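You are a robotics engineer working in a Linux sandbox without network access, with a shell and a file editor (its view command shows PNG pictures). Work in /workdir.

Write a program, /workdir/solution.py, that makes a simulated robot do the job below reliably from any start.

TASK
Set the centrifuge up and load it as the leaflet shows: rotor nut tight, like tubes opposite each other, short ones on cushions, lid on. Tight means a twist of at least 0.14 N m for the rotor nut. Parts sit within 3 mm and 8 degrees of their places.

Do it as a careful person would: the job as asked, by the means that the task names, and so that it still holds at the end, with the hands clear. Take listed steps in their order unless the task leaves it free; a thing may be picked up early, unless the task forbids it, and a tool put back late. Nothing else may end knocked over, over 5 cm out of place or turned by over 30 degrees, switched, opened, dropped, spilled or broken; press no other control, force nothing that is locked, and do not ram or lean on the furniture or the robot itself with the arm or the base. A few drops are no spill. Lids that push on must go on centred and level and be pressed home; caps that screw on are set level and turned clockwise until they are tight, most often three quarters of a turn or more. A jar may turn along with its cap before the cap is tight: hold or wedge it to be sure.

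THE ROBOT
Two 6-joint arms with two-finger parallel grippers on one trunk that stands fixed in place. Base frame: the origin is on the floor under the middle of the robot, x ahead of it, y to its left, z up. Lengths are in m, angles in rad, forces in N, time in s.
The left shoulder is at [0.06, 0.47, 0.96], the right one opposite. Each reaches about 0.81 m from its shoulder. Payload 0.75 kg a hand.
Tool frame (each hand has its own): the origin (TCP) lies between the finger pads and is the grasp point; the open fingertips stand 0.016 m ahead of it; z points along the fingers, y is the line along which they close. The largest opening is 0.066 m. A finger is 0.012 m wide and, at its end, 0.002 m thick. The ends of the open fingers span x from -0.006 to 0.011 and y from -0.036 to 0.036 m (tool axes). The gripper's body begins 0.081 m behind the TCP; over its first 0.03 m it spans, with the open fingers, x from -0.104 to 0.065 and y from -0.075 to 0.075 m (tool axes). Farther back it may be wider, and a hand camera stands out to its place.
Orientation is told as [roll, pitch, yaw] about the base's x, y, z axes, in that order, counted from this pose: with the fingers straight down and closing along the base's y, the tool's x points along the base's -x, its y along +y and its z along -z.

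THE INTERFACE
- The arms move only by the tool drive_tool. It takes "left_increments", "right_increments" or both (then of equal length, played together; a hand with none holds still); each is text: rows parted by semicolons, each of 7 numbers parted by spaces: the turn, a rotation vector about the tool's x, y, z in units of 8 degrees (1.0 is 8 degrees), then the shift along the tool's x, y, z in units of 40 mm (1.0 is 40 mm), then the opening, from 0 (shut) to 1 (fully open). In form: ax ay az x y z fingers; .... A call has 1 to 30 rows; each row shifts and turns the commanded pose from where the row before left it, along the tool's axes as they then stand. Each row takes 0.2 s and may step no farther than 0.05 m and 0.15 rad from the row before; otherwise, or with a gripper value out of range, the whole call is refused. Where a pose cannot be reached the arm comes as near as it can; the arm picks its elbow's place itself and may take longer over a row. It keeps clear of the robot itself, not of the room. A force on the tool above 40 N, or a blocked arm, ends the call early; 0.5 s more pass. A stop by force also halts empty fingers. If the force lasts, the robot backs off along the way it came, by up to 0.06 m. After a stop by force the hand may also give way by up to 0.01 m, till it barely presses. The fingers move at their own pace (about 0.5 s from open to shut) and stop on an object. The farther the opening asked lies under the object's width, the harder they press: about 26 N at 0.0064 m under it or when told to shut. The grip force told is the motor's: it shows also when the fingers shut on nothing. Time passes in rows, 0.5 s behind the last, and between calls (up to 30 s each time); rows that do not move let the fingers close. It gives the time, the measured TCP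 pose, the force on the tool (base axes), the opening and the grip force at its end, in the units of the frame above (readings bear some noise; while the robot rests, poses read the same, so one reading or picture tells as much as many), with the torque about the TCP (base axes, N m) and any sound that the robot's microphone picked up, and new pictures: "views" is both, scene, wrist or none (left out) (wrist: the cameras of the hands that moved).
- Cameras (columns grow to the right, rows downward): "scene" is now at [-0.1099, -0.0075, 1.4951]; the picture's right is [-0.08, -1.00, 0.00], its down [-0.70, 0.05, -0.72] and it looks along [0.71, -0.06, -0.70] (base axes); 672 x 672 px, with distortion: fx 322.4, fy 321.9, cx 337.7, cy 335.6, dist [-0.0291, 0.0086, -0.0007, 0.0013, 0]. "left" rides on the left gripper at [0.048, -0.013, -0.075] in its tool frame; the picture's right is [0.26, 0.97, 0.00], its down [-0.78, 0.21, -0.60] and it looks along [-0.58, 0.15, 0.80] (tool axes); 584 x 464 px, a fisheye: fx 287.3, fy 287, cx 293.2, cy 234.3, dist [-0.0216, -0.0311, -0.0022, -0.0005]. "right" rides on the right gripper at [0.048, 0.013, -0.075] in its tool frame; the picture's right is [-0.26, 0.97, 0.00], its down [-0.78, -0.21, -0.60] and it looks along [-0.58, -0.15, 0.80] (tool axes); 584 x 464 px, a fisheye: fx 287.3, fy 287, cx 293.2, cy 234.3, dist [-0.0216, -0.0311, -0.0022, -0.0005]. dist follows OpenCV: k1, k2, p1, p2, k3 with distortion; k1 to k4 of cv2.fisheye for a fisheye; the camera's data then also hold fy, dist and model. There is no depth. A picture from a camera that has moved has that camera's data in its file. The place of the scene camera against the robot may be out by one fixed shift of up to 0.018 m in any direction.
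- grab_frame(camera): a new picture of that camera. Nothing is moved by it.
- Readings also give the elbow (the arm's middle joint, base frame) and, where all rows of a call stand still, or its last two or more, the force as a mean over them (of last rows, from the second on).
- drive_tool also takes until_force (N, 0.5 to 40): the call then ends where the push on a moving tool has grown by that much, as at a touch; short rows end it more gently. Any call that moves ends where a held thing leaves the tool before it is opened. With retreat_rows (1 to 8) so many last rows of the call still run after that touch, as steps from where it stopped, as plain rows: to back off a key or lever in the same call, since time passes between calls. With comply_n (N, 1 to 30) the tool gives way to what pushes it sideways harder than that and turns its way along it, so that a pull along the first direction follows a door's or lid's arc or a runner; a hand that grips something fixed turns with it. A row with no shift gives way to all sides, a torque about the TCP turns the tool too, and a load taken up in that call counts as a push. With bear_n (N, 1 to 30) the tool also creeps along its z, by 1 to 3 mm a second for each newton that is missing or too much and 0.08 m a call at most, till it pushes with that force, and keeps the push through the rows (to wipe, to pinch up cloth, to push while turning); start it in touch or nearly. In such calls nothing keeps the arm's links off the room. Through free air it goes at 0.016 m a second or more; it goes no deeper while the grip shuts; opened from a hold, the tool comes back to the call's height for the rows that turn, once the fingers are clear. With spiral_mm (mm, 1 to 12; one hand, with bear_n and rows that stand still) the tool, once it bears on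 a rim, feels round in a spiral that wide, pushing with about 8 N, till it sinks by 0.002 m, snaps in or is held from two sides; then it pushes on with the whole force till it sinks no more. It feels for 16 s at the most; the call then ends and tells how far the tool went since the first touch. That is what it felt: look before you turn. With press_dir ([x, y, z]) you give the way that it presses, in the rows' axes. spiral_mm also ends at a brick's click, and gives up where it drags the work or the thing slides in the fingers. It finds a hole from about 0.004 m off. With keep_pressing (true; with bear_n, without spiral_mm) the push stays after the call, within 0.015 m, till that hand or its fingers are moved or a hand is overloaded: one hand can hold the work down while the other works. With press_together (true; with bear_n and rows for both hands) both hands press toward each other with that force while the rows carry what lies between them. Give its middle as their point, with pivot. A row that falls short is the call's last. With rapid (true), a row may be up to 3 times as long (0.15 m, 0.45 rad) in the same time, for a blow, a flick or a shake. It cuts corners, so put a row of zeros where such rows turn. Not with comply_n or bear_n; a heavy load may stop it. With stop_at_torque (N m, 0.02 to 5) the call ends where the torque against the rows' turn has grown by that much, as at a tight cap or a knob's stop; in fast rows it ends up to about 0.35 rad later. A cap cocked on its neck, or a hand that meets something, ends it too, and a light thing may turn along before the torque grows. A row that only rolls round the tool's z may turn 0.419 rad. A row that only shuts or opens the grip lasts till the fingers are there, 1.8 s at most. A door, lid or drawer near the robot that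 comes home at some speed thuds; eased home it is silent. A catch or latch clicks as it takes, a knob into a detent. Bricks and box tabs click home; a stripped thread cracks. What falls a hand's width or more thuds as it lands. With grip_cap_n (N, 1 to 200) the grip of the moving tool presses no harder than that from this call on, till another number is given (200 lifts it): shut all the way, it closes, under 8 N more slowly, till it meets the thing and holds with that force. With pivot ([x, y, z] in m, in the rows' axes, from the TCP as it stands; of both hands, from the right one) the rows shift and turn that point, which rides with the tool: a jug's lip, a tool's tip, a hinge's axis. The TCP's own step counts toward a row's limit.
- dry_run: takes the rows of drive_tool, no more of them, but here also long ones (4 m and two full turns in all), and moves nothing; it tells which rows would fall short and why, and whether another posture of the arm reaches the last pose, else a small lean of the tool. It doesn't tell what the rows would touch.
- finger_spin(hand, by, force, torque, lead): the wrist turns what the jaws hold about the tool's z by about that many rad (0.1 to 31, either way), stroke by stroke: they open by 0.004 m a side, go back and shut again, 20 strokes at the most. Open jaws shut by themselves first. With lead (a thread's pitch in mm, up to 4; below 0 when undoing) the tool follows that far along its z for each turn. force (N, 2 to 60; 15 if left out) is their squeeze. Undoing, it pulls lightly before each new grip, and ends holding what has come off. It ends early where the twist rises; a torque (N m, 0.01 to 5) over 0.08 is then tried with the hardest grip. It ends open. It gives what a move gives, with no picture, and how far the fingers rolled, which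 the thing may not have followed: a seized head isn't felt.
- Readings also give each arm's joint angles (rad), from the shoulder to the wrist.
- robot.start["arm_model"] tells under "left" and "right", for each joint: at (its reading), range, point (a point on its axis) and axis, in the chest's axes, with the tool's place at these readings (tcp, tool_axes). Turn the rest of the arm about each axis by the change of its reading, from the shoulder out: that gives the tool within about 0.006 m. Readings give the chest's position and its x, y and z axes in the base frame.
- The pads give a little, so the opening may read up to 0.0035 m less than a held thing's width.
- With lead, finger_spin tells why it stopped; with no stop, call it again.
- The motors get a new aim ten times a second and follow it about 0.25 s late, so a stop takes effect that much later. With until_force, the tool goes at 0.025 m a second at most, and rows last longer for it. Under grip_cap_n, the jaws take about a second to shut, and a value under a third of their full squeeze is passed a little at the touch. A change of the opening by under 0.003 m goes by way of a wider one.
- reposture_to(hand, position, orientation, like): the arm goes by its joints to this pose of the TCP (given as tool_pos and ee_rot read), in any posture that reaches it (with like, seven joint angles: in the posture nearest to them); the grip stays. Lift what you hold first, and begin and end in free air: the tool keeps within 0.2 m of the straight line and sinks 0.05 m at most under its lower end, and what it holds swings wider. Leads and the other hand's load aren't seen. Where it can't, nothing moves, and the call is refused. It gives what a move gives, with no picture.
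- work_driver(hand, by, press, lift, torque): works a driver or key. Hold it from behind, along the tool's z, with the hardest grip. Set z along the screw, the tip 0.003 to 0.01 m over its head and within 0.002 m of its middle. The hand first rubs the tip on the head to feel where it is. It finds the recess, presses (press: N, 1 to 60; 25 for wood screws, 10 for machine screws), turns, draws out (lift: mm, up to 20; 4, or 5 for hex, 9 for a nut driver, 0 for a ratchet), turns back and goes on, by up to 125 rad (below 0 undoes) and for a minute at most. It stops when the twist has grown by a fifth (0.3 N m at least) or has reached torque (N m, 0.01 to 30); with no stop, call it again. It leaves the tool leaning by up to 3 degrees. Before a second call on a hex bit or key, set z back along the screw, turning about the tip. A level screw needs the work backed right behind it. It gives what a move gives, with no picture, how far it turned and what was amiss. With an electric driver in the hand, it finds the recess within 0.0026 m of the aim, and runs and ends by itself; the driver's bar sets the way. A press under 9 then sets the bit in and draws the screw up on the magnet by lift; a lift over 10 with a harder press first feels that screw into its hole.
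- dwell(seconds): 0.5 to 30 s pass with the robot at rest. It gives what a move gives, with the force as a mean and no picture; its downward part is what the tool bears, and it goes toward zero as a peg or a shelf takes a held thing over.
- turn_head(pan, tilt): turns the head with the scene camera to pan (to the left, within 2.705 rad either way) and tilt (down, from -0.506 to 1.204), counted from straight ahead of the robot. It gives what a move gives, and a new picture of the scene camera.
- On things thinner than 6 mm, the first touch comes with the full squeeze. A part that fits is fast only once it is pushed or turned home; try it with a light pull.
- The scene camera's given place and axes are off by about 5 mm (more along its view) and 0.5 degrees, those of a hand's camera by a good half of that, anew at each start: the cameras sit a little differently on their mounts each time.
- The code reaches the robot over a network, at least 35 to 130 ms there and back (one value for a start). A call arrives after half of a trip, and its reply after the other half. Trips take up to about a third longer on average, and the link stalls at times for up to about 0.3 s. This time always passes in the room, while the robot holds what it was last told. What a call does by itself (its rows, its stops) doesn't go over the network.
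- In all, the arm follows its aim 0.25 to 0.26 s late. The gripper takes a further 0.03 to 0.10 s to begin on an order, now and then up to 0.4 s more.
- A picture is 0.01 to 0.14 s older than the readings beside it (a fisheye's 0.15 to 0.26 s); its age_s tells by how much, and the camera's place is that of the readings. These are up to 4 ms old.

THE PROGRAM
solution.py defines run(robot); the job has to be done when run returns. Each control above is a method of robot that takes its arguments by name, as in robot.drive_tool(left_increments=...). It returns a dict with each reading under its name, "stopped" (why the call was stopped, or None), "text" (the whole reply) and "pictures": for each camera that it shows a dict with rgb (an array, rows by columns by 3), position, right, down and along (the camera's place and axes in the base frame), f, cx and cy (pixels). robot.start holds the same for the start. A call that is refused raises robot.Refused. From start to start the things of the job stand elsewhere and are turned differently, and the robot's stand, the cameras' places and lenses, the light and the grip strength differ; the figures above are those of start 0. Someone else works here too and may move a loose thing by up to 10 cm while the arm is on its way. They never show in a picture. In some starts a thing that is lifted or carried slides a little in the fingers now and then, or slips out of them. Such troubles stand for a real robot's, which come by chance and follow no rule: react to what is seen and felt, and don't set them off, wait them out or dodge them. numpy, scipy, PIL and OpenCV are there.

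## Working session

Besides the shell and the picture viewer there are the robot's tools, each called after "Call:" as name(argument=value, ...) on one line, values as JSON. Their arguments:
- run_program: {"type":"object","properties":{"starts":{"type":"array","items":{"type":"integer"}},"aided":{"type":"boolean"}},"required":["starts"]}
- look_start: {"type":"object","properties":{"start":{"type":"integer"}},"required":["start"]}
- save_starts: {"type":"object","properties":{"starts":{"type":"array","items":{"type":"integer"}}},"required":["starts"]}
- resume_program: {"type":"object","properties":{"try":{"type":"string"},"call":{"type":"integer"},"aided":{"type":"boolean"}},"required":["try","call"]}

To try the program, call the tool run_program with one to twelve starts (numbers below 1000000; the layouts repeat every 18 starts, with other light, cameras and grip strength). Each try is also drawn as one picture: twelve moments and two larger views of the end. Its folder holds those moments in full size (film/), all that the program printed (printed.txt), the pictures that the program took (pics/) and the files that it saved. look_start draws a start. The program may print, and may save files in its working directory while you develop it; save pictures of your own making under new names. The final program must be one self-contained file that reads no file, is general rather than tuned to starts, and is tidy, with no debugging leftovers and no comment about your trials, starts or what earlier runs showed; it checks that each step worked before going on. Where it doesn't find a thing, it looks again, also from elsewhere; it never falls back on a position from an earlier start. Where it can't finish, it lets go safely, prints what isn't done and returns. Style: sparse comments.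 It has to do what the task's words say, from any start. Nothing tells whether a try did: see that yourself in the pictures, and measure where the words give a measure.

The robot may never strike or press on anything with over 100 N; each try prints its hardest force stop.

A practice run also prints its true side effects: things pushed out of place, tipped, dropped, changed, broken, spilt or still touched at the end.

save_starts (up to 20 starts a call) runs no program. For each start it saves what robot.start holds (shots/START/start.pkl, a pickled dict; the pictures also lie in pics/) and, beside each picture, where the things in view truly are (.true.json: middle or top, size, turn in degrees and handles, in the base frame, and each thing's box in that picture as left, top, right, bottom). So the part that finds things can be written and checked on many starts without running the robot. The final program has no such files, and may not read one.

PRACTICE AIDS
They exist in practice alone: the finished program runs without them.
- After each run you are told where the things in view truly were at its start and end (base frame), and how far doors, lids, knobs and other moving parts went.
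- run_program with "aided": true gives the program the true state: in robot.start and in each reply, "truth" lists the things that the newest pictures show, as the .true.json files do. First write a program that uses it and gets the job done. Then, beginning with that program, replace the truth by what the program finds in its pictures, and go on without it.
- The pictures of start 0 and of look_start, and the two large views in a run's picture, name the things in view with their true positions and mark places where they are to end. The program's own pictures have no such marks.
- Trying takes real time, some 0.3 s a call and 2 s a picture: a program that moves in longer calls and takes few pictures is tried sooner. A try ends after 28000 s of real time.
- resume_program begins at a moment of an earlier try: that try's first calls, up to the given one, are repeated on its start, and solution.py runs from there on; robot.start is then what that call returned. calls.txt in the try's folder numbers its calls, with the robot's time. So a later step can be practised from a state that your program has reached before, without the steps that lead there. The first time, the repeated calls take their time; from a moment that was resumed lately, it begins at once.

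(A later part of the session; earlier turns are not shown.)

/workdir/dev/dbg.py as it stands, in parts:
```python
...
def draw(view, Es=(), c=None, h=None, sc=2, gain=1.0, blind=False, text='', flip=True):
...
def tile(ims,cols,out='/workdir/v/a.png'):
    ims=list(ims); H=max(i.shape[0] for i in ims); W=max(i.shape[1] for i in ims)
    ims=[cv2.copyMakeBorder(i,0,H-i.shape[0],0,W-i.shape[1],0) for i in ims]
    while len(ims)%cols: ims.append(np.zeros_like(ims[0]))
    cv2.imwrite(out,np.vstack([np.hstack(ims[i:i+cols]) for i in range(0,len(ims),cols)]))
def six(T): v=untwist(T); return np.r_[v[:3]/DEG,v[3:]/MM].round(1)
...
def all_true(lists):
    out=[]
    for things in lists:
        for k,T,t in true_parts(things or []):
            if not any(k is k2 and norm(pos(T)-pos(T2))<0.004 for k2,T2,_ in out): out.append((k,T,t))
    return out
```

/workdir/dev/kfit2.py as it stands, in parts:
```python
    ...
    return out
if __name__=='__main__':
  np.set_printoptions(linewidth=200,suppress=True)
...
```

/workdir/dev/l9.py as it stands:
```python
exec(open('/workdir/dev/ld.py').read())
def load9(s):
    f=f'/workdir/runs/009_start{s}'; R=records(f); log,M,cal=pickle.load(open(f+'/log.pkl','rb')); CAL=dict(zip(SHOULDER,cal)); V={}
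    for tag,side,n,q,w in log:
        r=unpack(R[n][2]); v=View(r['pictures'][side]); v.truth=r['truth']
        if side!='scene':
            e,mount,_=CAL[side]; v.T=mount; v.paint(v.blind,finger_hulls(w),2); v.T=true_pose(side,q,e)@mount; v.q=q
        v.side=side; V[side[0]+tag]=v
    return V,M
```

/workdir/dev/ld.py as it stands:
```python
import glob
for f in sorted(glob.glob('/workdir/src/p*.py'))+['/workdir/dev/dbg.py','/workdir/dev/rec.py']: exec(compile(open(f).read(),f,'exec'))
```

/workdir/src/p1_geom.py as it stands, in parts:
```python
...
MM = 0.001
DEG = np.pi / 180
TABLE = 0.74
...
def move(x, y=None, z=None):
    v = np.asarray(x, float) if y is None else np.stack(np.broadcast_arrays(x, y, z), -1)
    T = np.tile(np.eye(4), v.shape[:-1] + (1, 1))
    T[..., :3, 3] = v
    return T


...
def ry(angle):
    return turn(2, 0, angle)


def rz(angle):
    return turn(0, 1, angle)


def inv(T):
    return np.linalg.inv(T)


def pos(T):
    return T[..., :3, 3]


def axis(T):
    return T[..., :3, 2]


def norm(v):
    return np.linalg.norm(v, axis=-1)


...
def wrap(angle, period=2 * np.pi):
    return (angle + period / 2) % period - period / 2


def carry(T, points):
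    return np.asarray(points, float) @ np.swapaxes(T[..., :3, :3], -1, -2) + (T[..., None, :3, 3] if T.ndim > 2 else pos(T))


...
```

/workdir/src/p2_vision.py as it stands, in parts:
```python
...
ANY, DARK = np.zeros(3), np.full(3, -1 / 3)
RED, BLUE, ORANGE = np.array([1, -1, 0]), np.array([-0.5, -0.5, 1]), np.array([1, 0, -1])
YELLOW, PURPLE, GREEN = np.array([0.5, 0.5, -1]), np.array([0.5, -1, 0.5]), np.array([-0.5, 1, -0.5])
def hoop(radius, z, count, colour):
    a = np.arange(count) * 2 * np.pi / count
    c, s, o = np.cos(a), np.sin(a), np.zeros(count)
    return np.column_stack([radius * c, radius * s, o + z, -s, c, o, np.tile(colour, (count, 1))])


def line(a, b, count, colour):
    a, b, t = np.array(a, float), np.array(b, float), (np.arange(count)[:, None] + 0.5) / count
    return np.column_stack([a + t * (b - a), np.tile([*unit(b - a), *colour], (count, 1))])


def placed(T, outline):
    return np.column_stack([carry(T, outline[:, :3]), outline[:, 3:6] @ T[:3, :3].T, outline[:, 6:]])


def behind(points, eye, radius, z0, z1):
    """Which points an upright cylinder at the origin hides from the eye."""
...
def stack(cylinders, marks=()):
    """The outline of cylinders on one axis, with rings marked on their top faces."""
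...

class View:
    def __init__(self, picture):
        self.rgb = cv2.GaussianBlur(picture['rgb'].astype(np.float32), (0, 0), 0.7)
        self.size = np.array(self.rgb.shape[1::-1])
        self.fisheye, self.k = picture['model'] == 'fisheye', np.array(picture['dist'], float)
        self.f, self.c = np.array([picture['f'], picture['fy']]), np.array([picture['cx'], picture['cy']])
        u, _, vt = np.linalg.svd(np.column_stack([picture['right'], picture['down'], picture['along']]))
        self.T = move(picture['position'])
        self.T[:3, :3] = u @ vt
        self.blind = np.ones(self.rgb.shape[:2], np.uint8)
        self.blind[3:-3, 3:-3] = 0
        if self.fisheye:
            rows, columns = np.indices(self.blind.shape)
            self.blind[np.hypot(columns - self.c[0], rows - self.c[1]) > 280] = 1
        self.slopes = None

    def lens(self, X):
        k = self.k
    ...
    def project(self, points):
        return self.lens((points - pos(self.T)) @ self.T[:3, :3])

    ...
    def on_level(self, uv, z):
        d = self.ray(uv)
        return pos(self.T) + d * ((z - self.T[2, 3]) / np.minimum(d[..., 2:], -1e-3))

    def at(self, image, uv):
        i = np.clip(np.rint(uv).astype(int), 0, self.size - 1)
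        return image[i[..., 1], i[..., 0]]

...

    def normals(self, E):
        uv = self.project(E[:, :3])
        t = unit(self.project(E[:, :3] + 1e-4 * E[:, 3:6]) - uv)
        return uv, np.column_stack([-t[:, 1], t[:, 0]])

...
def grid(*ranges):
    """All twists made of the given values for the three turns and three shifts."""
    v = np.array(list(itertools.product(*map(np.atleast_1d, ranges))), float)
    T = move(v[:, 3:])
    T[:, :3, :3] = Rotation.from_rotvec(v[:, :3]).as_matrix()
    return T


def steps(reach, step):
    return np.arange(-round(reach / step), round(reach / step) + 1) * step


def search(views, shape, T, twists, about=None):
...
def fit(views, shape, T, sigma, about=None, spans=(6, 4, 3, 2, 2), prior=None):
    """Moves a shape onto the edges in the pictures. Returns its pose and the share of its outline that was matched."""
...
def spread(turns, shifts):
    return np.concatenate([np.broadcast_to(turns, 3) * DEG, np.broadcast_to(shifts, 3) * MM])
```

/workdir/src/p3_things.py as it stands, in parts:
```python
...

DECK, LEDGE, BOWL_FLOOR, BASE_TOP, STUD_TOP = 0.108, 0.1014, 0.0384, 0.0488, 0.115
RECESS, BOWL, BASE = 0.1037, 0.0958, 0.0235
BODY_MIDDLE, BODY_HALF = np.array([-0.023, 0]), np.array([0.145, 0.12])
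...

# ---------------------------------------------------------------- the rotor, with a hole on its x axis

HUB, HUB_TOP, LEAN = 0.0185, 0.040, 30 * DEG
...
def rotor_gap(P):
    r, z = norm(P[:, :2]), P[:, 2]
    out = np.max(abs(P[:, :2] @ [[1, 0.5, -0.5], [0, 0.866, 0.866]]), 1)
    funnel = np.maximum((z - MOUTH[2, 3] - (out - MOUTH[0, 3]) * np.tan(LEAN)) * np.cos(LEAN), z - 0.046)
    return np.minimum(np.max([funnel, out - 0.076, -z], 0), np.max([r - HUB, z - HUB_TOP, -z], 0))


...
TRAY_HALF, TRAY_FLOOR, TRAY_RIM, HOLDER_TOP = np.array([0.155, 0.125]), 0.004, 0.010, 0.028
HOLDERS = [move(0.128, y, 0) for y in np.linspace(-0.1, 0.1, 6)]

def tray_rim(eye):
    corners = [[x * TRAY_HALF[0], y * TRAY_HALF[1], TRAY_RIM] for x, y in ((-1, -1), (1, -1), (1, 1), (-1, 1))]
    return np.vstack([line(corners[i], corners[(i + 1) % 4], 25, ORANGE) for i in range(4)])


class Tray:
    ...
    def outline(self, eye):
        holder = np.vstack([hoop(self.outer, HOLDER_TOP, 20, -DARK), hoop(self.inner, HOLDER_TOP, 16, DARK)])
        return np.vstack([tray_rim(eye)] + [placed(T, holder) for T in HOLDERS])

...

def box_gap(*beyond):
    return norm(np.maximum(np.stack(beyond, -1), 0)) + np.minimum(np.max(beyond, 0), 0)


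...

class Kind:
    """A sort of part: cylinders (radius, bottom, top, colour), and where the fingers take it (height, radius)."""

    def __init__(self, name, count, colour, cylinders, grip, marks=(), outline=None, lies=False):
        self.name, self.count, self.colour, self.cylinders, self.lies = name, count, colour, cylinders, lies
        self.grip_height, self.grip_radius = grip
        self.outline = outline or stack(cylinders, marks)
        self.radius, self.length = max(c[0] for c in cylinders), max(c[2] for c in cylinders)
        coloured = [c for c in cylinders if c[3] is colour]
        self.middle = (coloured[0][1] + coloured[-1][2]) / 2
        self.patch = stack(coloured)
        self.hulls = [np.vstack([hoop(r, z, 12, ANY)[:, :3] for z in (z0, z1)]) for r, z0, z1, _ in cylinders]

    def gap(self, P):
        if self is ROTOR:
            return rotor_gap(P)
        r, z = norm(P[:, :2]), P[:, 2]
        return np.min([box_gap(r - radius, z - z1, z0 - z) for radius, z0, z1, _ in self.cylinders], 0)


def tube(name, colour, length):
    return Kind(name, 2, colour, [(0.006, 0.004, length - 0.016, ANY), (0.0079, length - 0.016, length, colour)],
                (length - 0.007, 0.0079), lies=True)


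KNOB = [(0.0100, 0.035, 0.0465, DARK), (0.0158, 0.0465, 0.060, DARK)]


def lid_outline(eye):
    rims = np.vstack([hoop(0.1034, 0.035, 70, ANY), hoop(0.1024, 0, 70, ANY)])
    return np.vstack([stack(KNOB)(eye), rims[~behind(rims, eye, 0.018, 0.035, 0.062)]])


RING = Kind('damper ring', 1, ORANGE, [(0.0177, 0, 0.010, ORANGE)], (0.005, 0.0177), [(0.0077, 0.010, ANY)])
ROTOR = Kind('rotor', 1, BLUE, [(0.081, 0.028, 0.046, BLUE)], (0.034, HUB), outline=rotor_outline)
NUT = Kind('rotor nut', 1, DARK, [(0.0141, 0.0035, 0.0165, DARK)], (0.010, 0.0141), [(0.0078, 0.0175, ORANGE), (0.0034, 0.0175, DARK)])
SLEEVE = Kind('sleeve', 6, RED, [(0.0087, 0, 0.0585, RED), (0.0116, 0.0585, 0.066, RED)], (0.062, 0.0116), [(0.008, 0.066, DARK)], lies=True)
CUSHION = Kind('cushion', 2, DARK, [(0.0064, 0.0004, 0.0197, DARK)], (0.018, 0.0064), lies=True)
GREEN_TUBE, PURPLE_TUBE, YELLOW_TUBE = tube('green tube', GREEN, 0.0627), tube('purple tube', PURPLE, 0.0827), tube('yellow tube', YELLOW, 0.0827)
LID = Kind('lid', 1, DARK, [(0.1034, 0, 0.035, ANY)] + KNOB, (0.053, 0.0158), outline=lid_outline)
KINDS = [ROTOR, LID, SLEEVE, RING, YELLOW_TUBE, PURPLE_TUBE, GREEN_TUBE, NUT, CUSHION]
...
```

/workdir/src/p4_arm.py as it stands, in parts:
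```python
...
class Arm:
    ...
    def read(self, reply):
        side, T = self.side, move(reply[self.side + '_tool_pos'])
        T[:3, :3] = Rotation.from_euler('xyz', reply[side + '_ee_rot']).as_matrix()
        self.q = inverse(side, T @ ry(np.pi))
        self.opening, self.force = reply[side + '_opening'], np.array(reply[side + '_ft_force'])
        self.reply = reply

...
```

View /workdir/v/a.png

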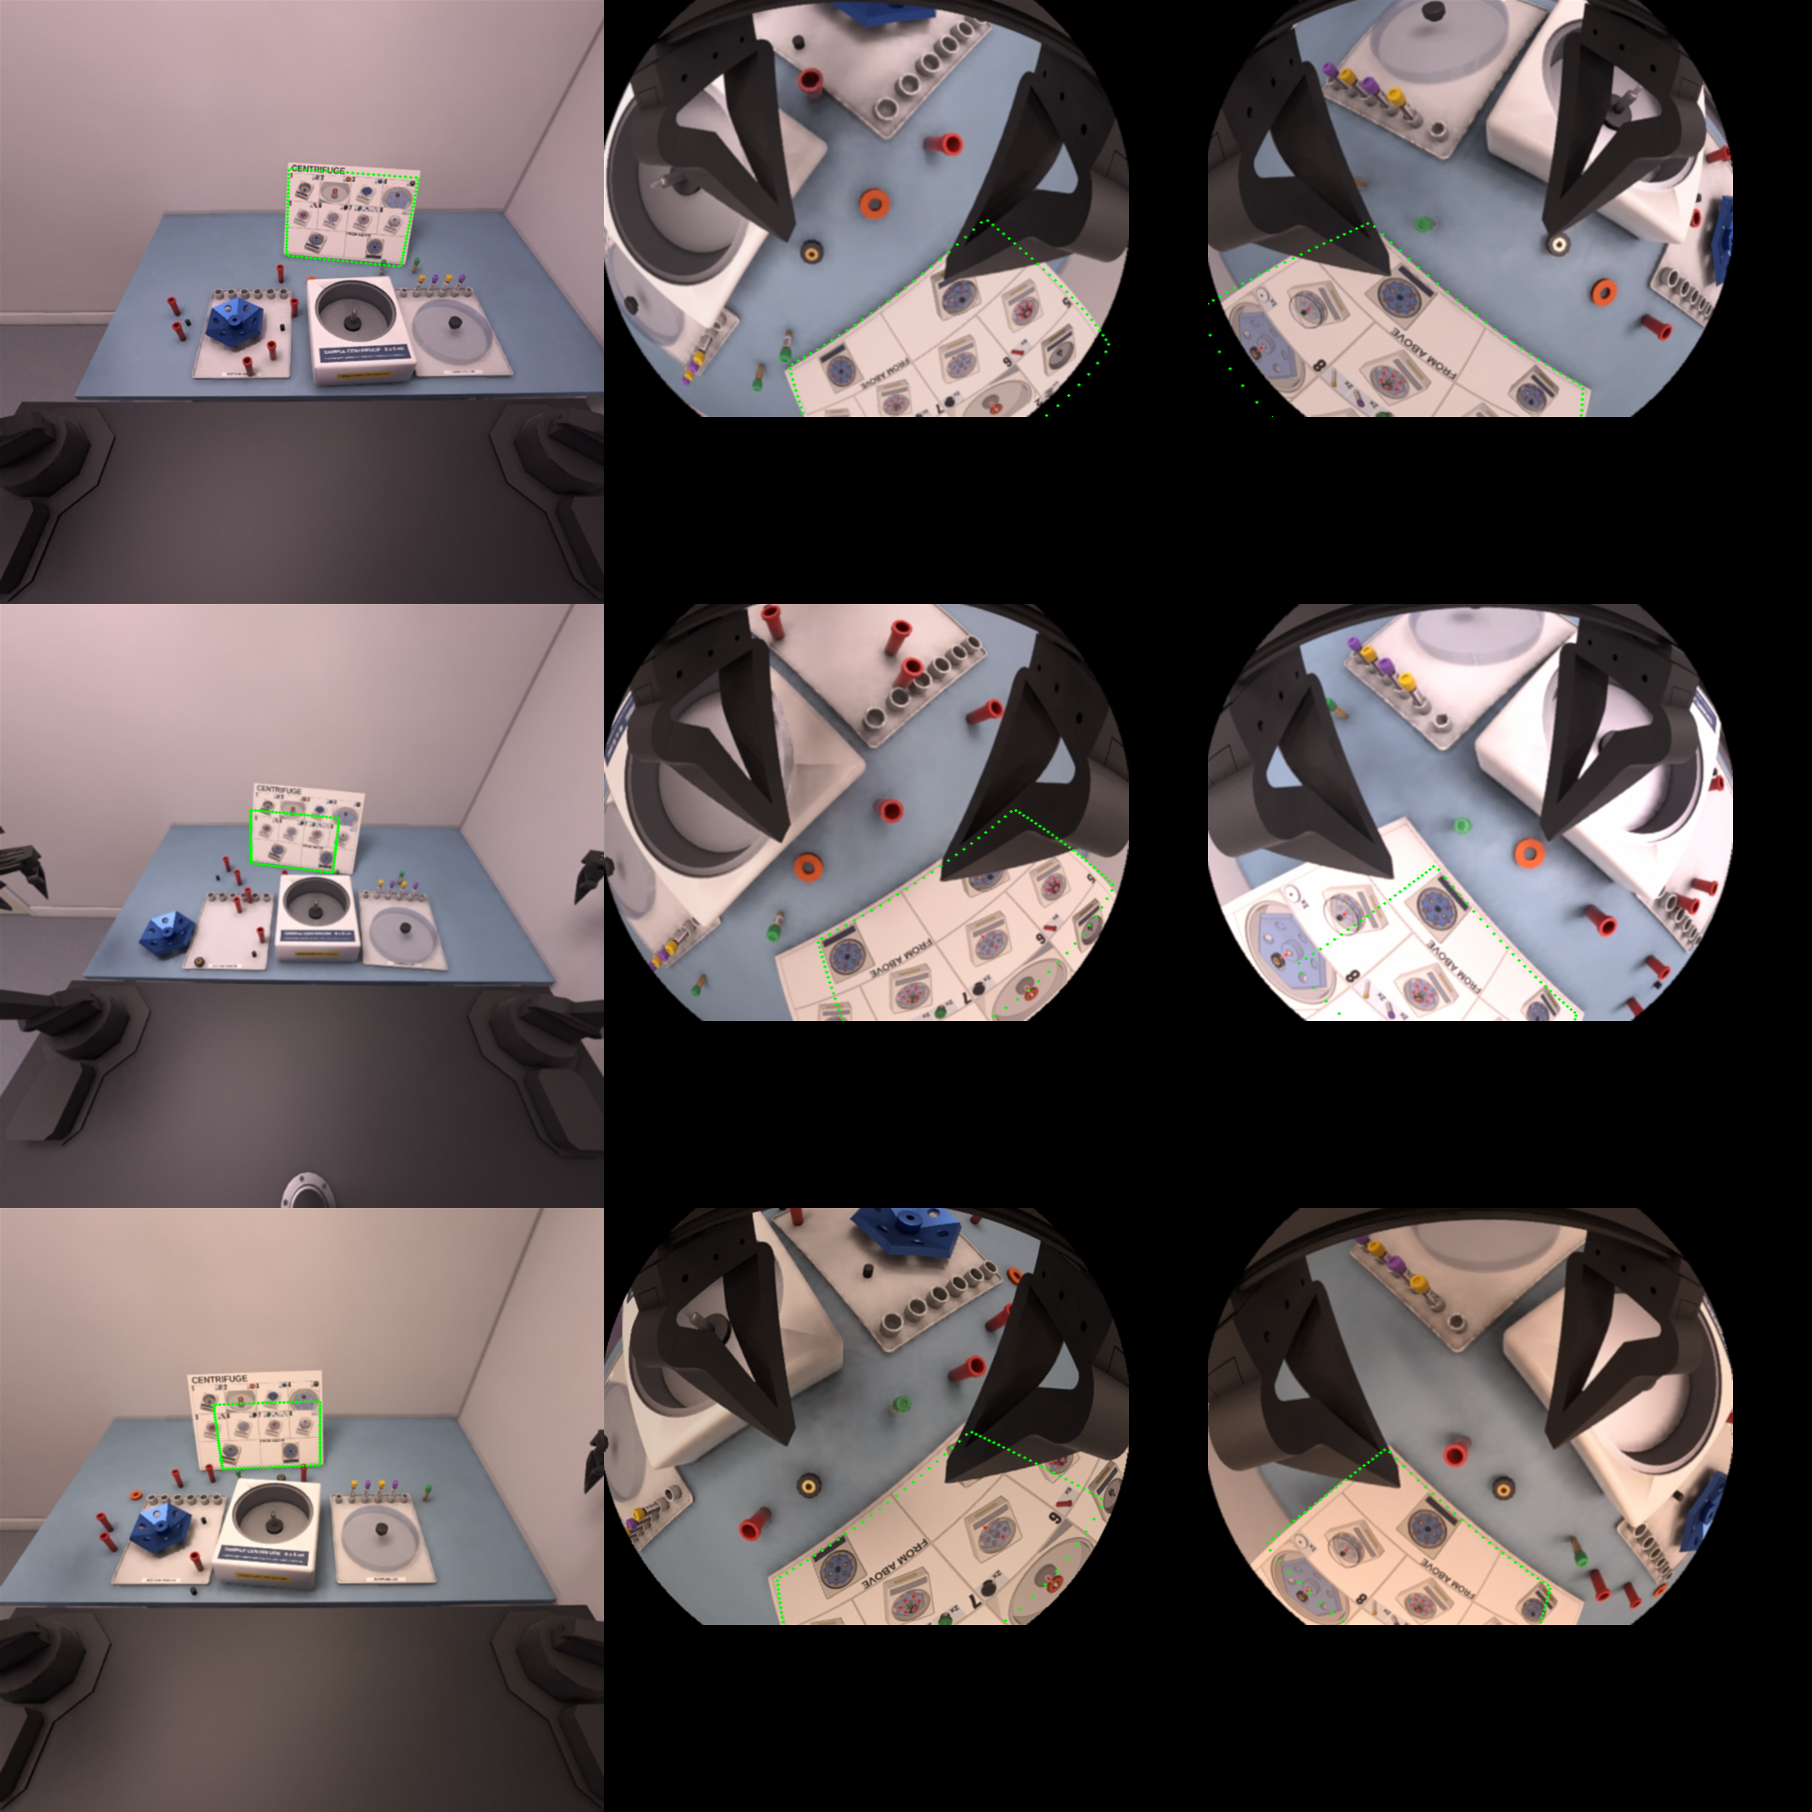

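```bash
cd /workdir; python3 - <<'E'
import re
s=open('src/p2_vision.py').read()
s=s.replace('''class View:
    def __init__(self, picture):
        self.rgb = cv2.GaussianBlur(picture['rgb'].astype(np.float32), (0, 0), 0.7)
''','''class Blob:
    """The middle and the half axes of a convex patch in a picture."""

    def __init__(self, points):
        m = cv2.moments(cv2.convexHull(np.asarray(points, np.float32)))
        self.area = m['m00'] + 1e-9
        self.middle = np.array([m['m10'], m['m01']]) / self.area
        values, vectors = np.linalg.eigh(np.array([[m['mu20'], m['mu11']], [m['mu11'], m['mu02']]]) / self.area)
        self.axes = vectors * (2 * np.sqrt(abs(values))) @ vectors.T


class View:
    def __init__(self, picture, white=1.0):
        self.rgb = cv2.GaussianBlur(picture['rgb'].astype(np.float32) / np.float32(white), (0, 0), 0.7)
''')
s=s.replace("        self.slopes = None\n\n    def lens","        self.slopes, self.patches = None, {}\n\n    def lens")
s=s.replace('''    def normals(self, E):''','''    def mask(self, hue):
        """Where the picture has a hue (degrees from red toward blue), or, for None, is black."""
        log = np.log(self.rgb + 14)
        a, b = log[..., 0] - log[..., 1], log[..., 2] - log[..., 1]
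        if hue is None:
            grey = self.rgb.max(2)
            around = cv2.morphologyEx(grey, cv2.MORPH_CLOSE, np.ones((121, 121) if self.fisheye else (25, 25)))
            found = (grey < 0.5 * np.minimum(around, 170)) & (np.hypot(a, b) < 0.3)
        else:
            found = (abs(wrap(np.arctan2(b, a) - hue * DEG)) < 22 * DEG) & (np.hypot(a, b) > (0.42 if hue > 90 else 0.3))
        return (found & (self.blind == 0)).astype(np.uint8)

    def blobs(self, hue):
        if hue not in self.patches:
            contours = cv2.findContours(self.mask(hue), cv2.RETR_LIST, cv2.CHAIN_APPROX_SIMPLE)[0]
            self.patches[hue] = [Blob((c + [[0.4, 0], [-0.4, 0], [0, 0.4], [0, -0.4]]).reshape(-1, 2))
                                 for c in contours if cv2.contourArea(c, True) < -5]
        return self.patches[hue]

    def normals(self, E):''')
open('src/p2_vision.py','w').write(s)

s=open('src/p3_things.py').read()
s=s.replace('''# ---------------------------------------------------------------- the rotor,''','''def machine_gap(P):
    r, z = norm(P[:, :2]), P[:, 2]
    body = box_gap(*(abs(P[:, :2] - BODY_MIDDLE) - BODY_HALF).T, z - DECK)
    hollow = np.minimum(box_gap(r - BOWL, BOWL_FLOOR - z), box_gap(r - RECESS, LEDGE - z))
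    spindle = [box_gap(r - radius, z - top) for radius, top in ((BASE, BASE_TOP), (0.0064, SHAFT_TOP), (0.003, STUD_TOP))]
    return np.min([np.maximum(body, -hollow), *spindle], 0)


# ---------------------------------------------------------------- the leaflet, from the middle of its lower edge

CARD_HALF, CARD_HEIGHT, CARD_LEAN = 0.21, 0.297, ry(20 * DEG)


def leaflet_outline(eye):
    corners = carry(CARD_LEAN, [[0, y * CARD_HALF, z * CARD_HEIGHT] for y, z in ((-1, 0), (-1, 1), (1, 1), (1, 0))])
    return np.vstack([line(corners[i], corners[(i + 1) % 4], 25, ORANGE if i == 3 else -DARK) for i in range(4)])


def leaflet_gap(P):
    x, y, z = (P @ CARD_LEAN[:3, :3]).T
    return box_gap(-x, abs(y) - CARD_HALF, z - CARD_HEIGHT)


# ---------------------------------------------------------------- the rotor,''')
s=s.replace("DECK, LEDGE, BOWL_FLOOR, BASE_TOP, STUD_TOP = 0.108, 0.1014, 0.0384, 0.0488, 0.115","DECK, LEDGE, BOWL_FLOOR, BASE_TOP, SHAFT_TOP, STUD_TOP = 0.108, 0.1014, 0.0384, 0.0488, 0.095, 0.115")
a=s.index("def tray_rim"); b=s.index("def box_gap")
s=s[:a]+'''def tray_outline(eye):
    corners = [[x * TRAY_HALF[0], y * TRAY_HALF[1], TRAY_RIM] for x, y in ((-1, -1), (1, -1), (1, 1), (-1, 1))]
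    return np.vstack([line(corners[i], corners[(i + 1) % 4], 25, ORANGE) for i in range(4)]
                     + [placed(T, hoop(0.01, HOLDER_TOP, 8, ANY)) for T in HOLDERS])


def tray_gap(P):
    rim = box_gap(abs((abs(P[:, :2]) - TRAY_HALF).max(1) + 2 * MM) - 2 * MM, P[:, 2] - TRAY_RIM)
    off = np.hypot(P[:, 0] - HOLDERS[0][0, 3], P[:, 1] - np.clip(P[:, 1] - wrap(P[:, 1] - 0.02, 0.04), -0.1, 0.1))
    return np.minimum(rim, box_gap(off - 0.0133, P[:, 2] - HOLDER_TOP))


'''+s[b:]
a=s.index("class Kind:")
s=s[:a]+'''class Kind:
    """A sort of part: cylinders (radius, bottom, top, colour), and where the fingers take it (height, radius)."""

    def __init__(self, name, count, hue, cylinders, grip, marks=(), outline=None, lies=False):
        self.name, self.count, self.hue, self.cylinders, self.lies = name, count, hue, cylinders, lies
        self.grip_height, self.grip_radius = grip
        self.outline = outline or stack(cylinders, marks)
        self.radius, self.length = max(c[0] for c in cylinders), max(c[2] for c in cylinders)
        self.hulls = [np.vstack([hoop(r, z, 12, ANY)[:, :3] for z in (z0, z1)]) for r, z0, z1, _ in cylinders]
        self.patch = np.vstack([hull for hull, c in zip(self.hulls, cylinders) if c[3].any()])
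        self.middle = np.array([0, 0, (self.patch[:, 2].min() + self.patch[:, 2].max()) / 2])

    def gap(self, P):
        if self is ROTOR:
            return rotor_gap(P)
        r, z = norm(P[:, :2]), P[:, 2]
        return np.min([box_gap(r - radius, z - z1, z0 - z) for radius, z0, z1, _ in self.cylinders], 0)


def tube(name, hue, colour, length):
    cylinders = [(0.006, 0.004, length - 0.016, ANY), (0.0079, length - 0.016, length, colour)]
    return Kind(name, 2, hue, cylinders, (length - 0.007, 0.0079), lies=True)


KNOB = [(0.0100, 0.035, 0.0465, ANY), (0.0158, 0.0465, 0.060, DARK)]


def lid_outline(eye):
    rims = np.vstack([hoop(0.1034, 0.035, 70, ANY), hoop(0.1024, 0, 70, ANY)])
    return np.vstack([stack(KNOB)(eye), rims[~behind(rims, eye, 0.018, 0.035, 0.062)]])


RING = Kind('damper ring', 1, -41, [(0.0177, 0, 0.010, ORANGE)], (0.006, 0.0177), [(0.0077, 0.010, ANY)])
ROTOR = Kind('rotor', 1, 120, [(0.080, 0.032, 0.048, BLUE)], (0.034, HUB), outline=rotor_outline)
NUT = Kind('rotor nut', 1, None, [(0.0141, 0.0035, 0.0165, DARK)], (0.011, 0.0141),
           [(0.0078, 0.0175, ORANGE), (0.0034, 0.0175, DARK)])
SLEEVE = Kind('sleeve', 6, 4, [(0.0087, 0, 0.0585, RED), (0.0116, 0.0585, 0.066, RED)], (0.062, 0.0116),
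              [(0.008, 0.066, DARK)], lies=True)
CUSHION = Kind('cushion', 2, None, [(0.0064, 0.0004, 0.0197, DARK)], (0.017, 0.0064), lies=True)
GREEN_TUBE = tube('green tube', -148, GREEN, 0.0627)
PURPLE_TUBE = tube('purple tube', 57, PURPLE, 0.0827)
YELLOW_TUBE = tube('yellow tube', -84, YELLOW, 0.0827)
LID = Kind('lid', 1, None, [(0.1034, 0, 0.035, ANY)] + KNOB, (0.054, 0.0158), outline=lid_outline)
KINDS = [ROTOR, SLEEVE, RING, YELLOW_TUBE, PURPLE_TUBE, GREEN_TUBE, LID, NUT, CUSHION]


class Part:
    def __init__(self, kind, T):
        self.kind, self.T, self.seated = kind, T, False

    def middle(self):
        return carry(self.T, self.kind.middle)

    def lying(self):
        return axis(self.T)[2] < 0.7
'''
open('src/p3_things.py','w').write(s)
E
cat > src/p5_bench.py <<'E'


# ---------------------------------------------------------------- what stands on the table

def likeness(view, kind, T):
    """How well the best blob of a picture fits a part in a pose, and that blob."""
    middle = carry(T, kind.middle)
    blobs = view.blobs(kind.hue)
    if not blobs or view.at(view.blind, view.project(middle)):
        return 0.0, None
    expected = Blob(view.project(carry(T, kind.patch)))
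    size = np.linalg.norm(expected.axes)
    leeway = view.f[0] * (0.012 + 0.005 / norm(middle - pos(view.T))) + 0.15 * size
    misfits = [(norm(b.middle - expected.middle) / leeway) ** 2
               + (np.linalg.norm(b.axes - expected.axes) / (0.16 * size + 0.5)) ** 2 for b in blobs]
    return np.exp(-min(misfits)) * min(1, size / 8), blobs[int(np.argmin(misfits))]


class Bench:
    def __init__(self):
        self.machine, self.leaflet, self.trays, self.parts = None, None, [], []

    def all(self, kind, seated=False):
        return [p for p in self.parts if p.kind is kind and p.seated == seated]

    def floor(self, points):
        """The height of the surface under points."""
        height = np.zeros(np.shape(points)[:-1])
        for tray in self.trays:
            height[(abs(carry(inv(tray), points)[..., :2]) < TRAY_HALF).all(-1)] = TRAY_FLOOR
        P = carry(inv(self.machine), points)[..., :2]
        height[(abs(P - BODY_MIDDLE) < BODY_HALF).all(-1)] = DECK
        height[norm(P) < BOWL] = SHAFT_TOP if self.all(ROTOR, True) else BOWL_FLOOR
        return TABLE + height

    def gap(self, points, without=None, limit=0.03):
        """How far points are from everything but the table top, up to a limit."""
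        P = np.reshape(points, (-1, 3))
        gap = np.minimum(box_gap(P[:, 0] - 0.17, P[:, 2] - 0.9), limit)
        if self.leaflet is not None:
            gap = np.minimum(gap, leaflet_gap(carry(inv(self.leaflet), P)))
        low = np.flatnonzero(P[:, 2] < TABLE + 0.165 + limit)
        solids = ([(self.machine, 0.24, machine_gap)] + [(tray, 0.2, tray_gap) for tray in self.trays]
                  + [(p.T, np.hypot(p.kind.radius, p.kind.length), p.kind.gap) for p in self.parts if p is not without])
        P = P[low]
        squares = (P ** 2).sum(1)
        for T, reach, solid in solids:
            near = squares - 2 * P @ pos(T) + pos(T) @ pos(T) < (reach + limit) ** 2
            if near.any():
                gap[low[near]] = np.minimum(gap[low[near]], solid(carry(inv(T), P[near])))
        return gap.reshape(np.shape(points)[:-1])

    def in_sight(self, view, point, without=None):
        return (not view.at(view.blind, view.project(point))
                and self.gap(np.linspace(point, pos(view.T), 60), without).min() > 0)

    def guesses(self, view, blob, kind):
        """Poses in which a part could rest so as to show as a blob."""
        rests = [(kind.middle[2], [np.eye(4)])]
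        if kind.lies:
            rests.append((kind.radius, rz(np.arange(12 if kind.length > 0.03 else 6) * 30 * DEG) @ ry(np.pi / 2)))
        for (height, turns), level in itertools.product(rests, (0, TRAY_FLOOR, BOWL_FLOOR, SHAFT_TOP, DECK)):
            P = view.on_level(blob.middle, TABLE + level + height)
            if abs(self.floor(P) - TABLE - level) < MM and 0.2 < P[0] < 0.85 and abs(P[1]) < 0.8:
                if self.gap(P) > min(kind.grip_radius, height) / 2 - (0.02 if level == SHAFT_TOP else 0):
                    yield from (move(P) @ R @ move(-kind.middle) for R in turns)

    def find(self, views, kind, least):
        """Adds the parts of a kind that the pictures show and that are not yet known."""
        used = {likeness(view, p.kind, p.T)[1] for view in views for p in self.parts
                if p.kind.hue == kind.hue and likeness(view, p.kind, p.T)[0] > 0.1}
        options = []
        for view in views:
            for blob in set(view.blobs(kind.hue)) - used:
                reach = norm(view.on_level(blob.middle, TABLE + 0.05) - pos(view.T))
                if not 0.25 < blob.area * (reach / view.f[0] / kind.grip_radius) ** 2 < 100:
                    continue
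                guesses = [(likeness(view, kind, T)[0], T) for T in self.guesses(view, blob, kind)]
                for score, T in sorted(guesses, key=lambda g: -g[0] * (1 + axis(g[1])[2]))[:3]:
                    if score > 0.2:
                        options.append((T, [likeness(v, kind, T) for v in views]))
        found = []
        while options:
            scores = [sum(s for s, blob in marks if blob not in used) * (0.75 + 0.25 * axis(T)[2]) for T, marks in options]
            T, marks = options.pop(int(np.argmax(scores)))
            if max(scores) < least:
                break
            part = Part(kind, T)
            seen = [(v, s, blob) for v, (s, blob) in zip(views, marks) if s > 0.1 and blob not in used]
            shifts = [v.on_level(blob.middle, part.middle()[2]) - v.on_level(Blob(v.project(carry(T, kind.patch))).middle, part.middle()[2])
                      for v, _, blob in seen]
            part.T = move(np.average(shifts, 0, [s / norm(pos(v.T) - pos(T)) ** 2 for v, s, _ in seen])) @ T
            part.score = max(scores)
            used |= {blob for _, _, blob in seen}
            if self.gap(part.middle()) > 0 or self.floor(part.middle()) == TABLE + SHAFT_TOP:
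                self.parts.append(part)
                found.append(part)
                if kind.radius > 0.05:
                    break
        return found
E
cat > dev/t1.py <<'E'
exec(open('/workdir/dev/l9.py').read())
def bench_of(V,M):
    B=Bench(); B.machine=M; v=V['sscene']
    for side in ('scene','left','right'):
        vs=[x for x in V.values() if x.side==side]; x=vs[0]
        w=np.median(x.at(x.rgb,x.project(carry(M,hoop(0.06,BOWL_FLOOR,60,ANY)[:,:3]))),0); w=w/w.mean()
        for x in vs: x.rgb=x.rgb/w
    S,_=fit([v],machine_outline,M,spread([0,0,3],[20,20,0]),spans=(6,4,3,2,2)); v.T=M@inv(S)@v.T
    B.leaflet=search([v],leaflet_outline,move(0.77,pos(M)[1],TABLE),grid(0,0,steps(0.3,0.03),steps(0.08,0.008),steps(0.14,0.008),0))
    for sg in (1,-1):
        T=search([v],tray_outline,move(0.45,pos(M)[1]+sg*0.33,TABLE),grid(0,0,np.r_[steps(0.24,0.04),np.pi+steps(0.24,0.04)],steps(0.08,0.008),steps(0.12,0.008),0))
        T,m=fit([x for x in V.values() if norm(pos(x.T)-pos(T))<0.4],tray_outline,T,spread([0,0,3],[10,10,0]),spans=(8,6,4,3)); B.trays.append(T)
    return B
if __name__=='__main__':
  ims=[]
  for s in (27,33,35):
    V,M=load9(s); t=time.time(); B=bench_of(V,M); print(s,'fixed',time.time()-t,six(B.leaflet),[six(T) for T in B.trays]); P=all_true([v.truth for v in V.values()])
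    for k in KINDS:
        t=time.time(); F=B.find(list(V.values()),k,0.5); print(k.name,round(time.time()-t,1),end=': ')
        for p in F:
            d=min([pos(p.T)-pos(T) for k2,T,_ in P if k2 is k]+[pos(p.T)],key=norm)
            print('%.1f%s'%(p.score,'L' if p.lying() else ''),(d*1000).round().astype(int),end=' ')
        print()
    for key in ('sscene','lsur4','rsur4'):
        x=V[key]; ims.append(draw(x,[x.outline(leaflet_outline,B.leaflet),np.vstack([x.outline(tray_outline,T) for T in B.trays]),np.vstack([x.outline(p.kind.outline,p.T) for p in B.parts])],sc=1 if x.fisheye else 1.3,**({} if x.fisheye else dict(c=(336,330),h=200))))
  tile(ims,3)
E
python3 dev/t1.py
```

```text
27 fixed 6.945756912231445 [   0.     0.    -8.6  770.  -146.9  740. ] [array([ -0. ,  -0. ,   0.6, 433. , 158. , 740. ]), array([   0. ,   -0. ,    0.2,  437.2, -409.3,  740. ])]
rotor 0.6: 3.5 [ 0 10  0] 
sleeve 2.8: 8.5 [5 6 0] 3.8 [10  3  0] 3.1 [0 8 0] 2.7 [ 7 10  0] 2.1 [-1  7  0] 1.9 [-3  0  0] 1.1 [-5  1  0] 
damper ring 0.7: 6.0 [1 4 0] 
yellow tube 1.9: 9.2 [ 6 -3  0] 9.0 [ 7 -3  0] 0.6L [-18 190   4] 
purple tube 1.5: 9.1 [ 7 -4  0] 8.5 [ 5 -2  0] 
green tube 1.4: 9.0 [  15 -108    0] 7.2 [7 3 0] 0.5L [-52 -53   8] 
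lid 5.2: 10.4 [ 418 -414  744] 
rotor nut 2.7: 
cushion 7.6: 5.8 [2 3 0] 3.6 [-4  5  0] 
33 fixed 7.530752420425415 [  0.    0.  -13.8 738.   18.2 740. ] [array([ -0. ,  -0. ,  -0.3, 420.4, 244.5, 740. ]), array([  -0. ,   -0. ,   -4.8,  427.6, -301.8,  740. ])]
rotor 0.7: 4.5 [ 6 -3  0] 
sleeve 3.4: 5.8 [10  3  0] 4.6 [9 3 0] 3.4 [10 -8  0] 3.3 [ 6 -6  0] 2.7 [10 -7  0] 2.4 [ 5 -8  0] 0.7 [-1  0  0] 0.5L [ 1  1 12] 
damper ring 0.6: 3.5 [ 1 -5  0] 
yellow tube 1.7: 9.5 [  6 -10   0] 7.8 [  4 -12   0] 
purple tube 1.3: 9.6 [  3 -10   0] 7.3 [  3 -11   0] 
green tube 1.8: 8.2 [ 3 -8  0] 6.7 [ 4 -6  0] 
lid 4.0: 5.3 [ 388 -308  744] 
rotor nut 2.5: 2.0 [285 319 744] 
cushion 6.4: 4.9 [ 6 -5  0] 2.0 [4 0 0] 0.9L [ -83 -164   10] 0.7L [ -87 -216   10] 
35 fixed 7.093114137649536 [  0.    0.    1.7 730.  125.8 740. ] [array([  0. ,  -0. ,  -0. , 434. , 352.2, 740. ]), array([  -0. ,   -0. ,   -0.2,  429.4, -217.1,  740. ])]
rotor 0.7: 5.7 [-1  0  0] 
sleeve 3.6: 7.7 [8 7 0] 7.0 [2 1 0] 4.4 [5 3 0] 2.5 [-2  1  0] 2.0 [1 5 0] 1.3 [-3  0  0] 0.9 [-6 -2  0] 
damper ring 0.7: 6.6 [1 3 0] 
yellow tube 1.8: 11.2 [ 0 -7  0] 8.4 [-1 -7  0] 0.8L [ 30 177   4] 
purple tube 1.5: 9.6 [-2 -6  0] 6.3 [-2 -7  0] 
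green tube 1.4: 8.3 [ 0 -2  0] 5.5 [ -82 -583    0] 
lid 5.8: 5.0 [ 412 -219  744] 
rotor nut 4.4: 0.8 [217  97 740] 
cushion 12.0: 5.6 [-2  0  0] 3.4 [-3  0  0] 2.1L [ 178 -302    2] 1.3L [100 -40   6] 1.1L [101  54   6] 1.0L [102  13   6] 1.0L [ 67 113   6] 0.9L [66 72  6] 0.9L [102  97   6] 0.7L [105 131   6] 0.7 [ -34 -247    0] 0.6L [100  -3   6] 
```

View /workdir/v/a.png

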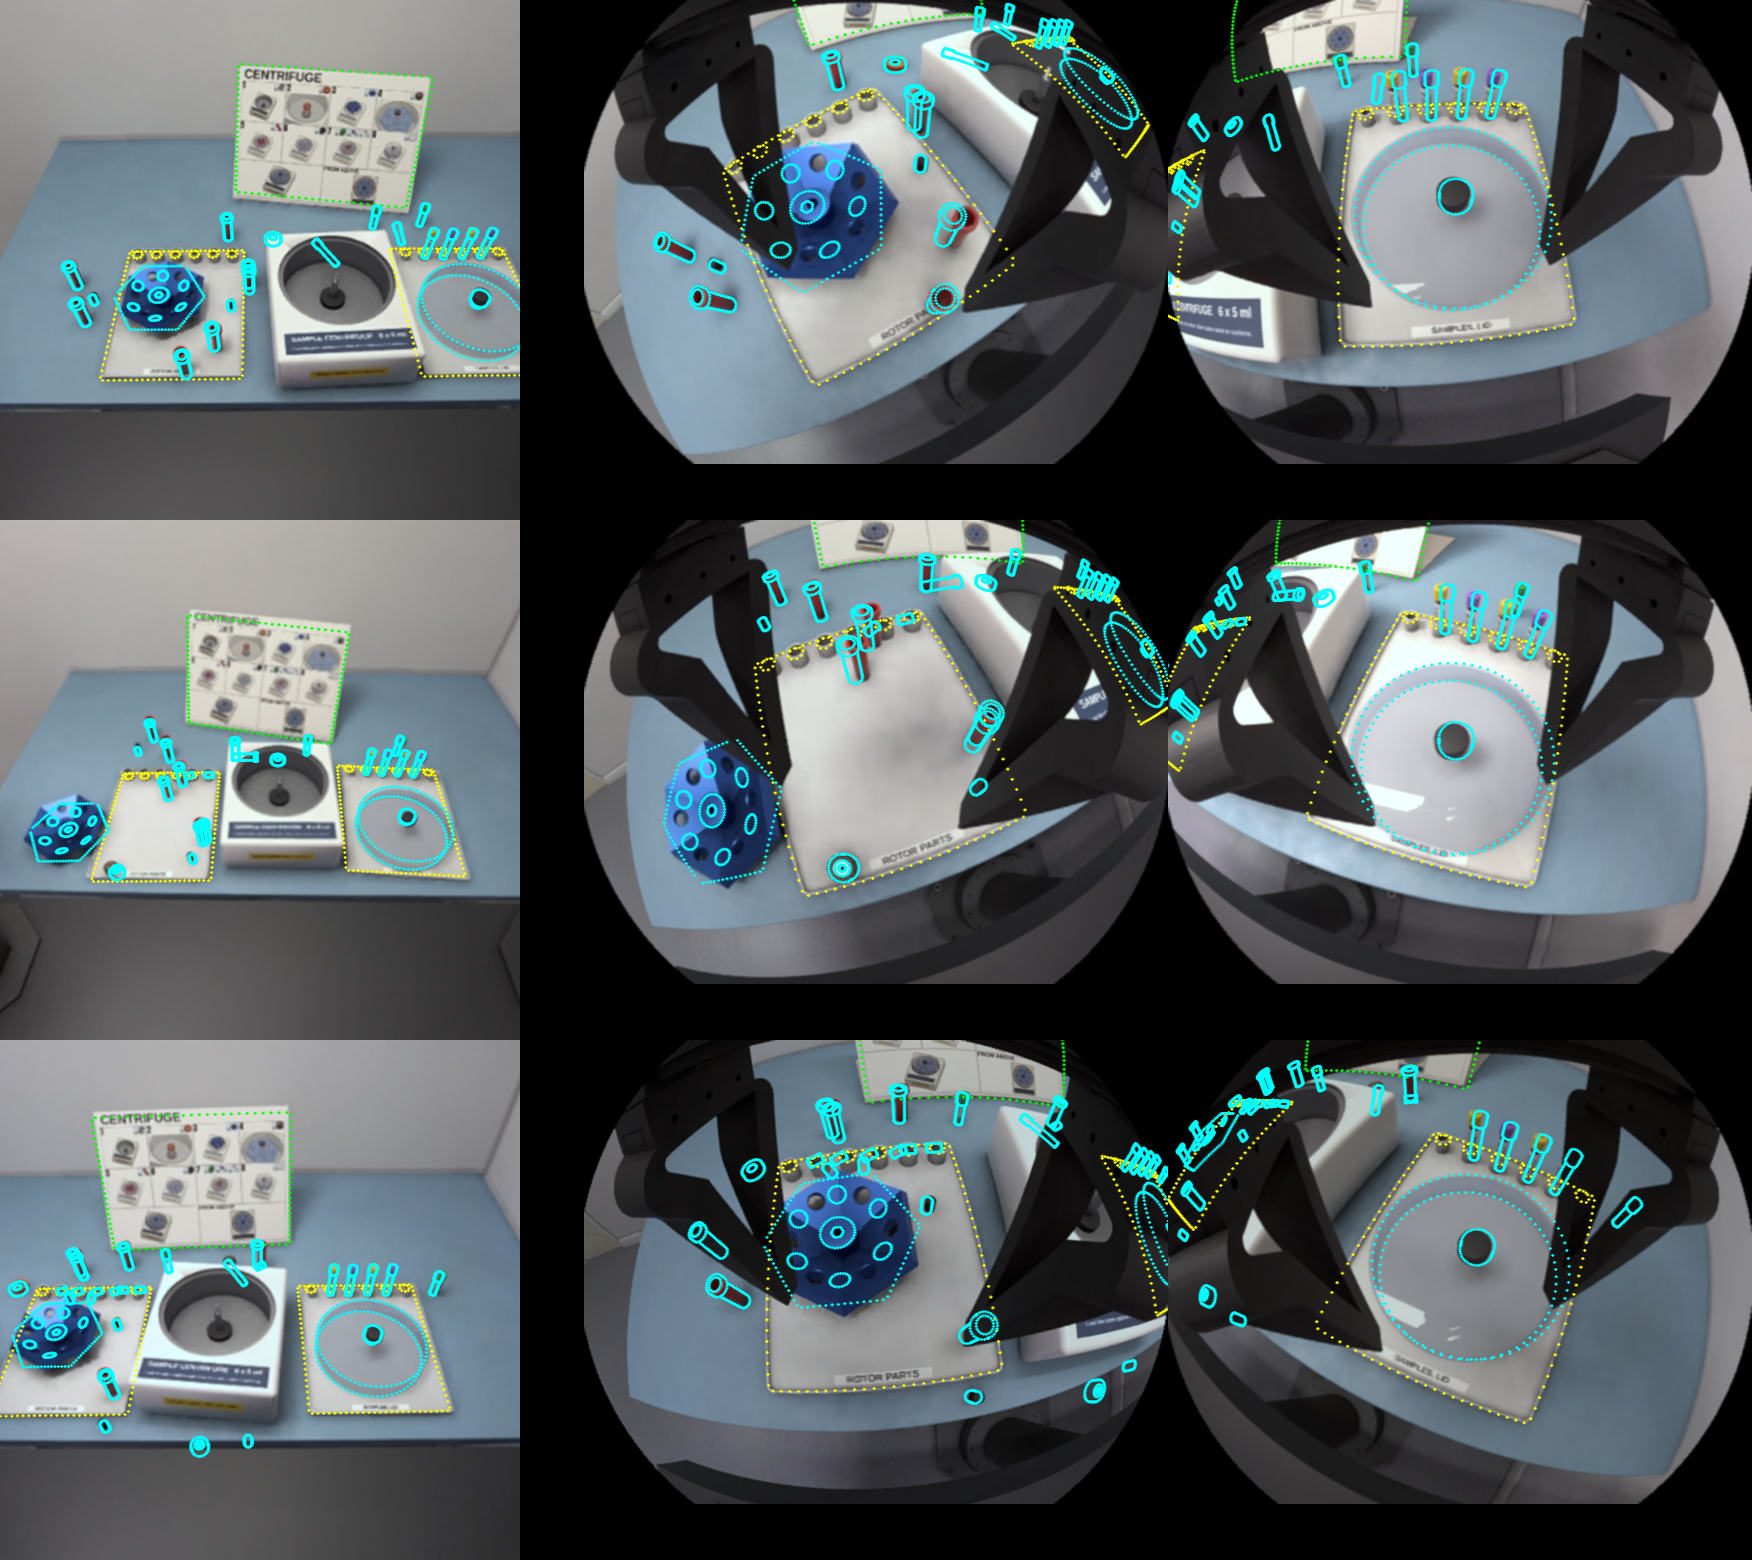

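```bash
cd /workdir; cat > /tmp/a.py <<'E'
__name__='x'
exec(open('/workdir/dev/t1.py').read())
ims=[]
for s,P in ((27,[0.622,-0.11,0.75]),(35,[0.645,0.05,0.75])):
    V,M=load9(s); B=bench_of(V,M)
    for k in ('lsur0','lsur1','rsur0','rsur1'):
        v=V[k]; c=v.project(np.array(P)).astype(int); ims.append(draw(v,c=c,h=45,sc=2.5,text=k)); print(k,v.rgb[c[1]-20:c[1]+20,c[0]-20:c[0]+20].reshape(-1,3).max(1).min())
        r=v.rgb.copy(); v.rgb=np.repeat(v.mask(None)[...,None]*255.,3,2); ims.append(draw(v,c=c,h=45,sc=2.5)); v.rgb=r
tile(ims,8,'v/b.png')
E
python3 /tmp/a.py
```

```text
lsur0 36.66306
lsur1 33.375828
rsur0 48.086555
rsur1 29.935547
lsur0 33.166927
lsur1 28.250736
rsur0 35.966366
rsur1 22.437496
```

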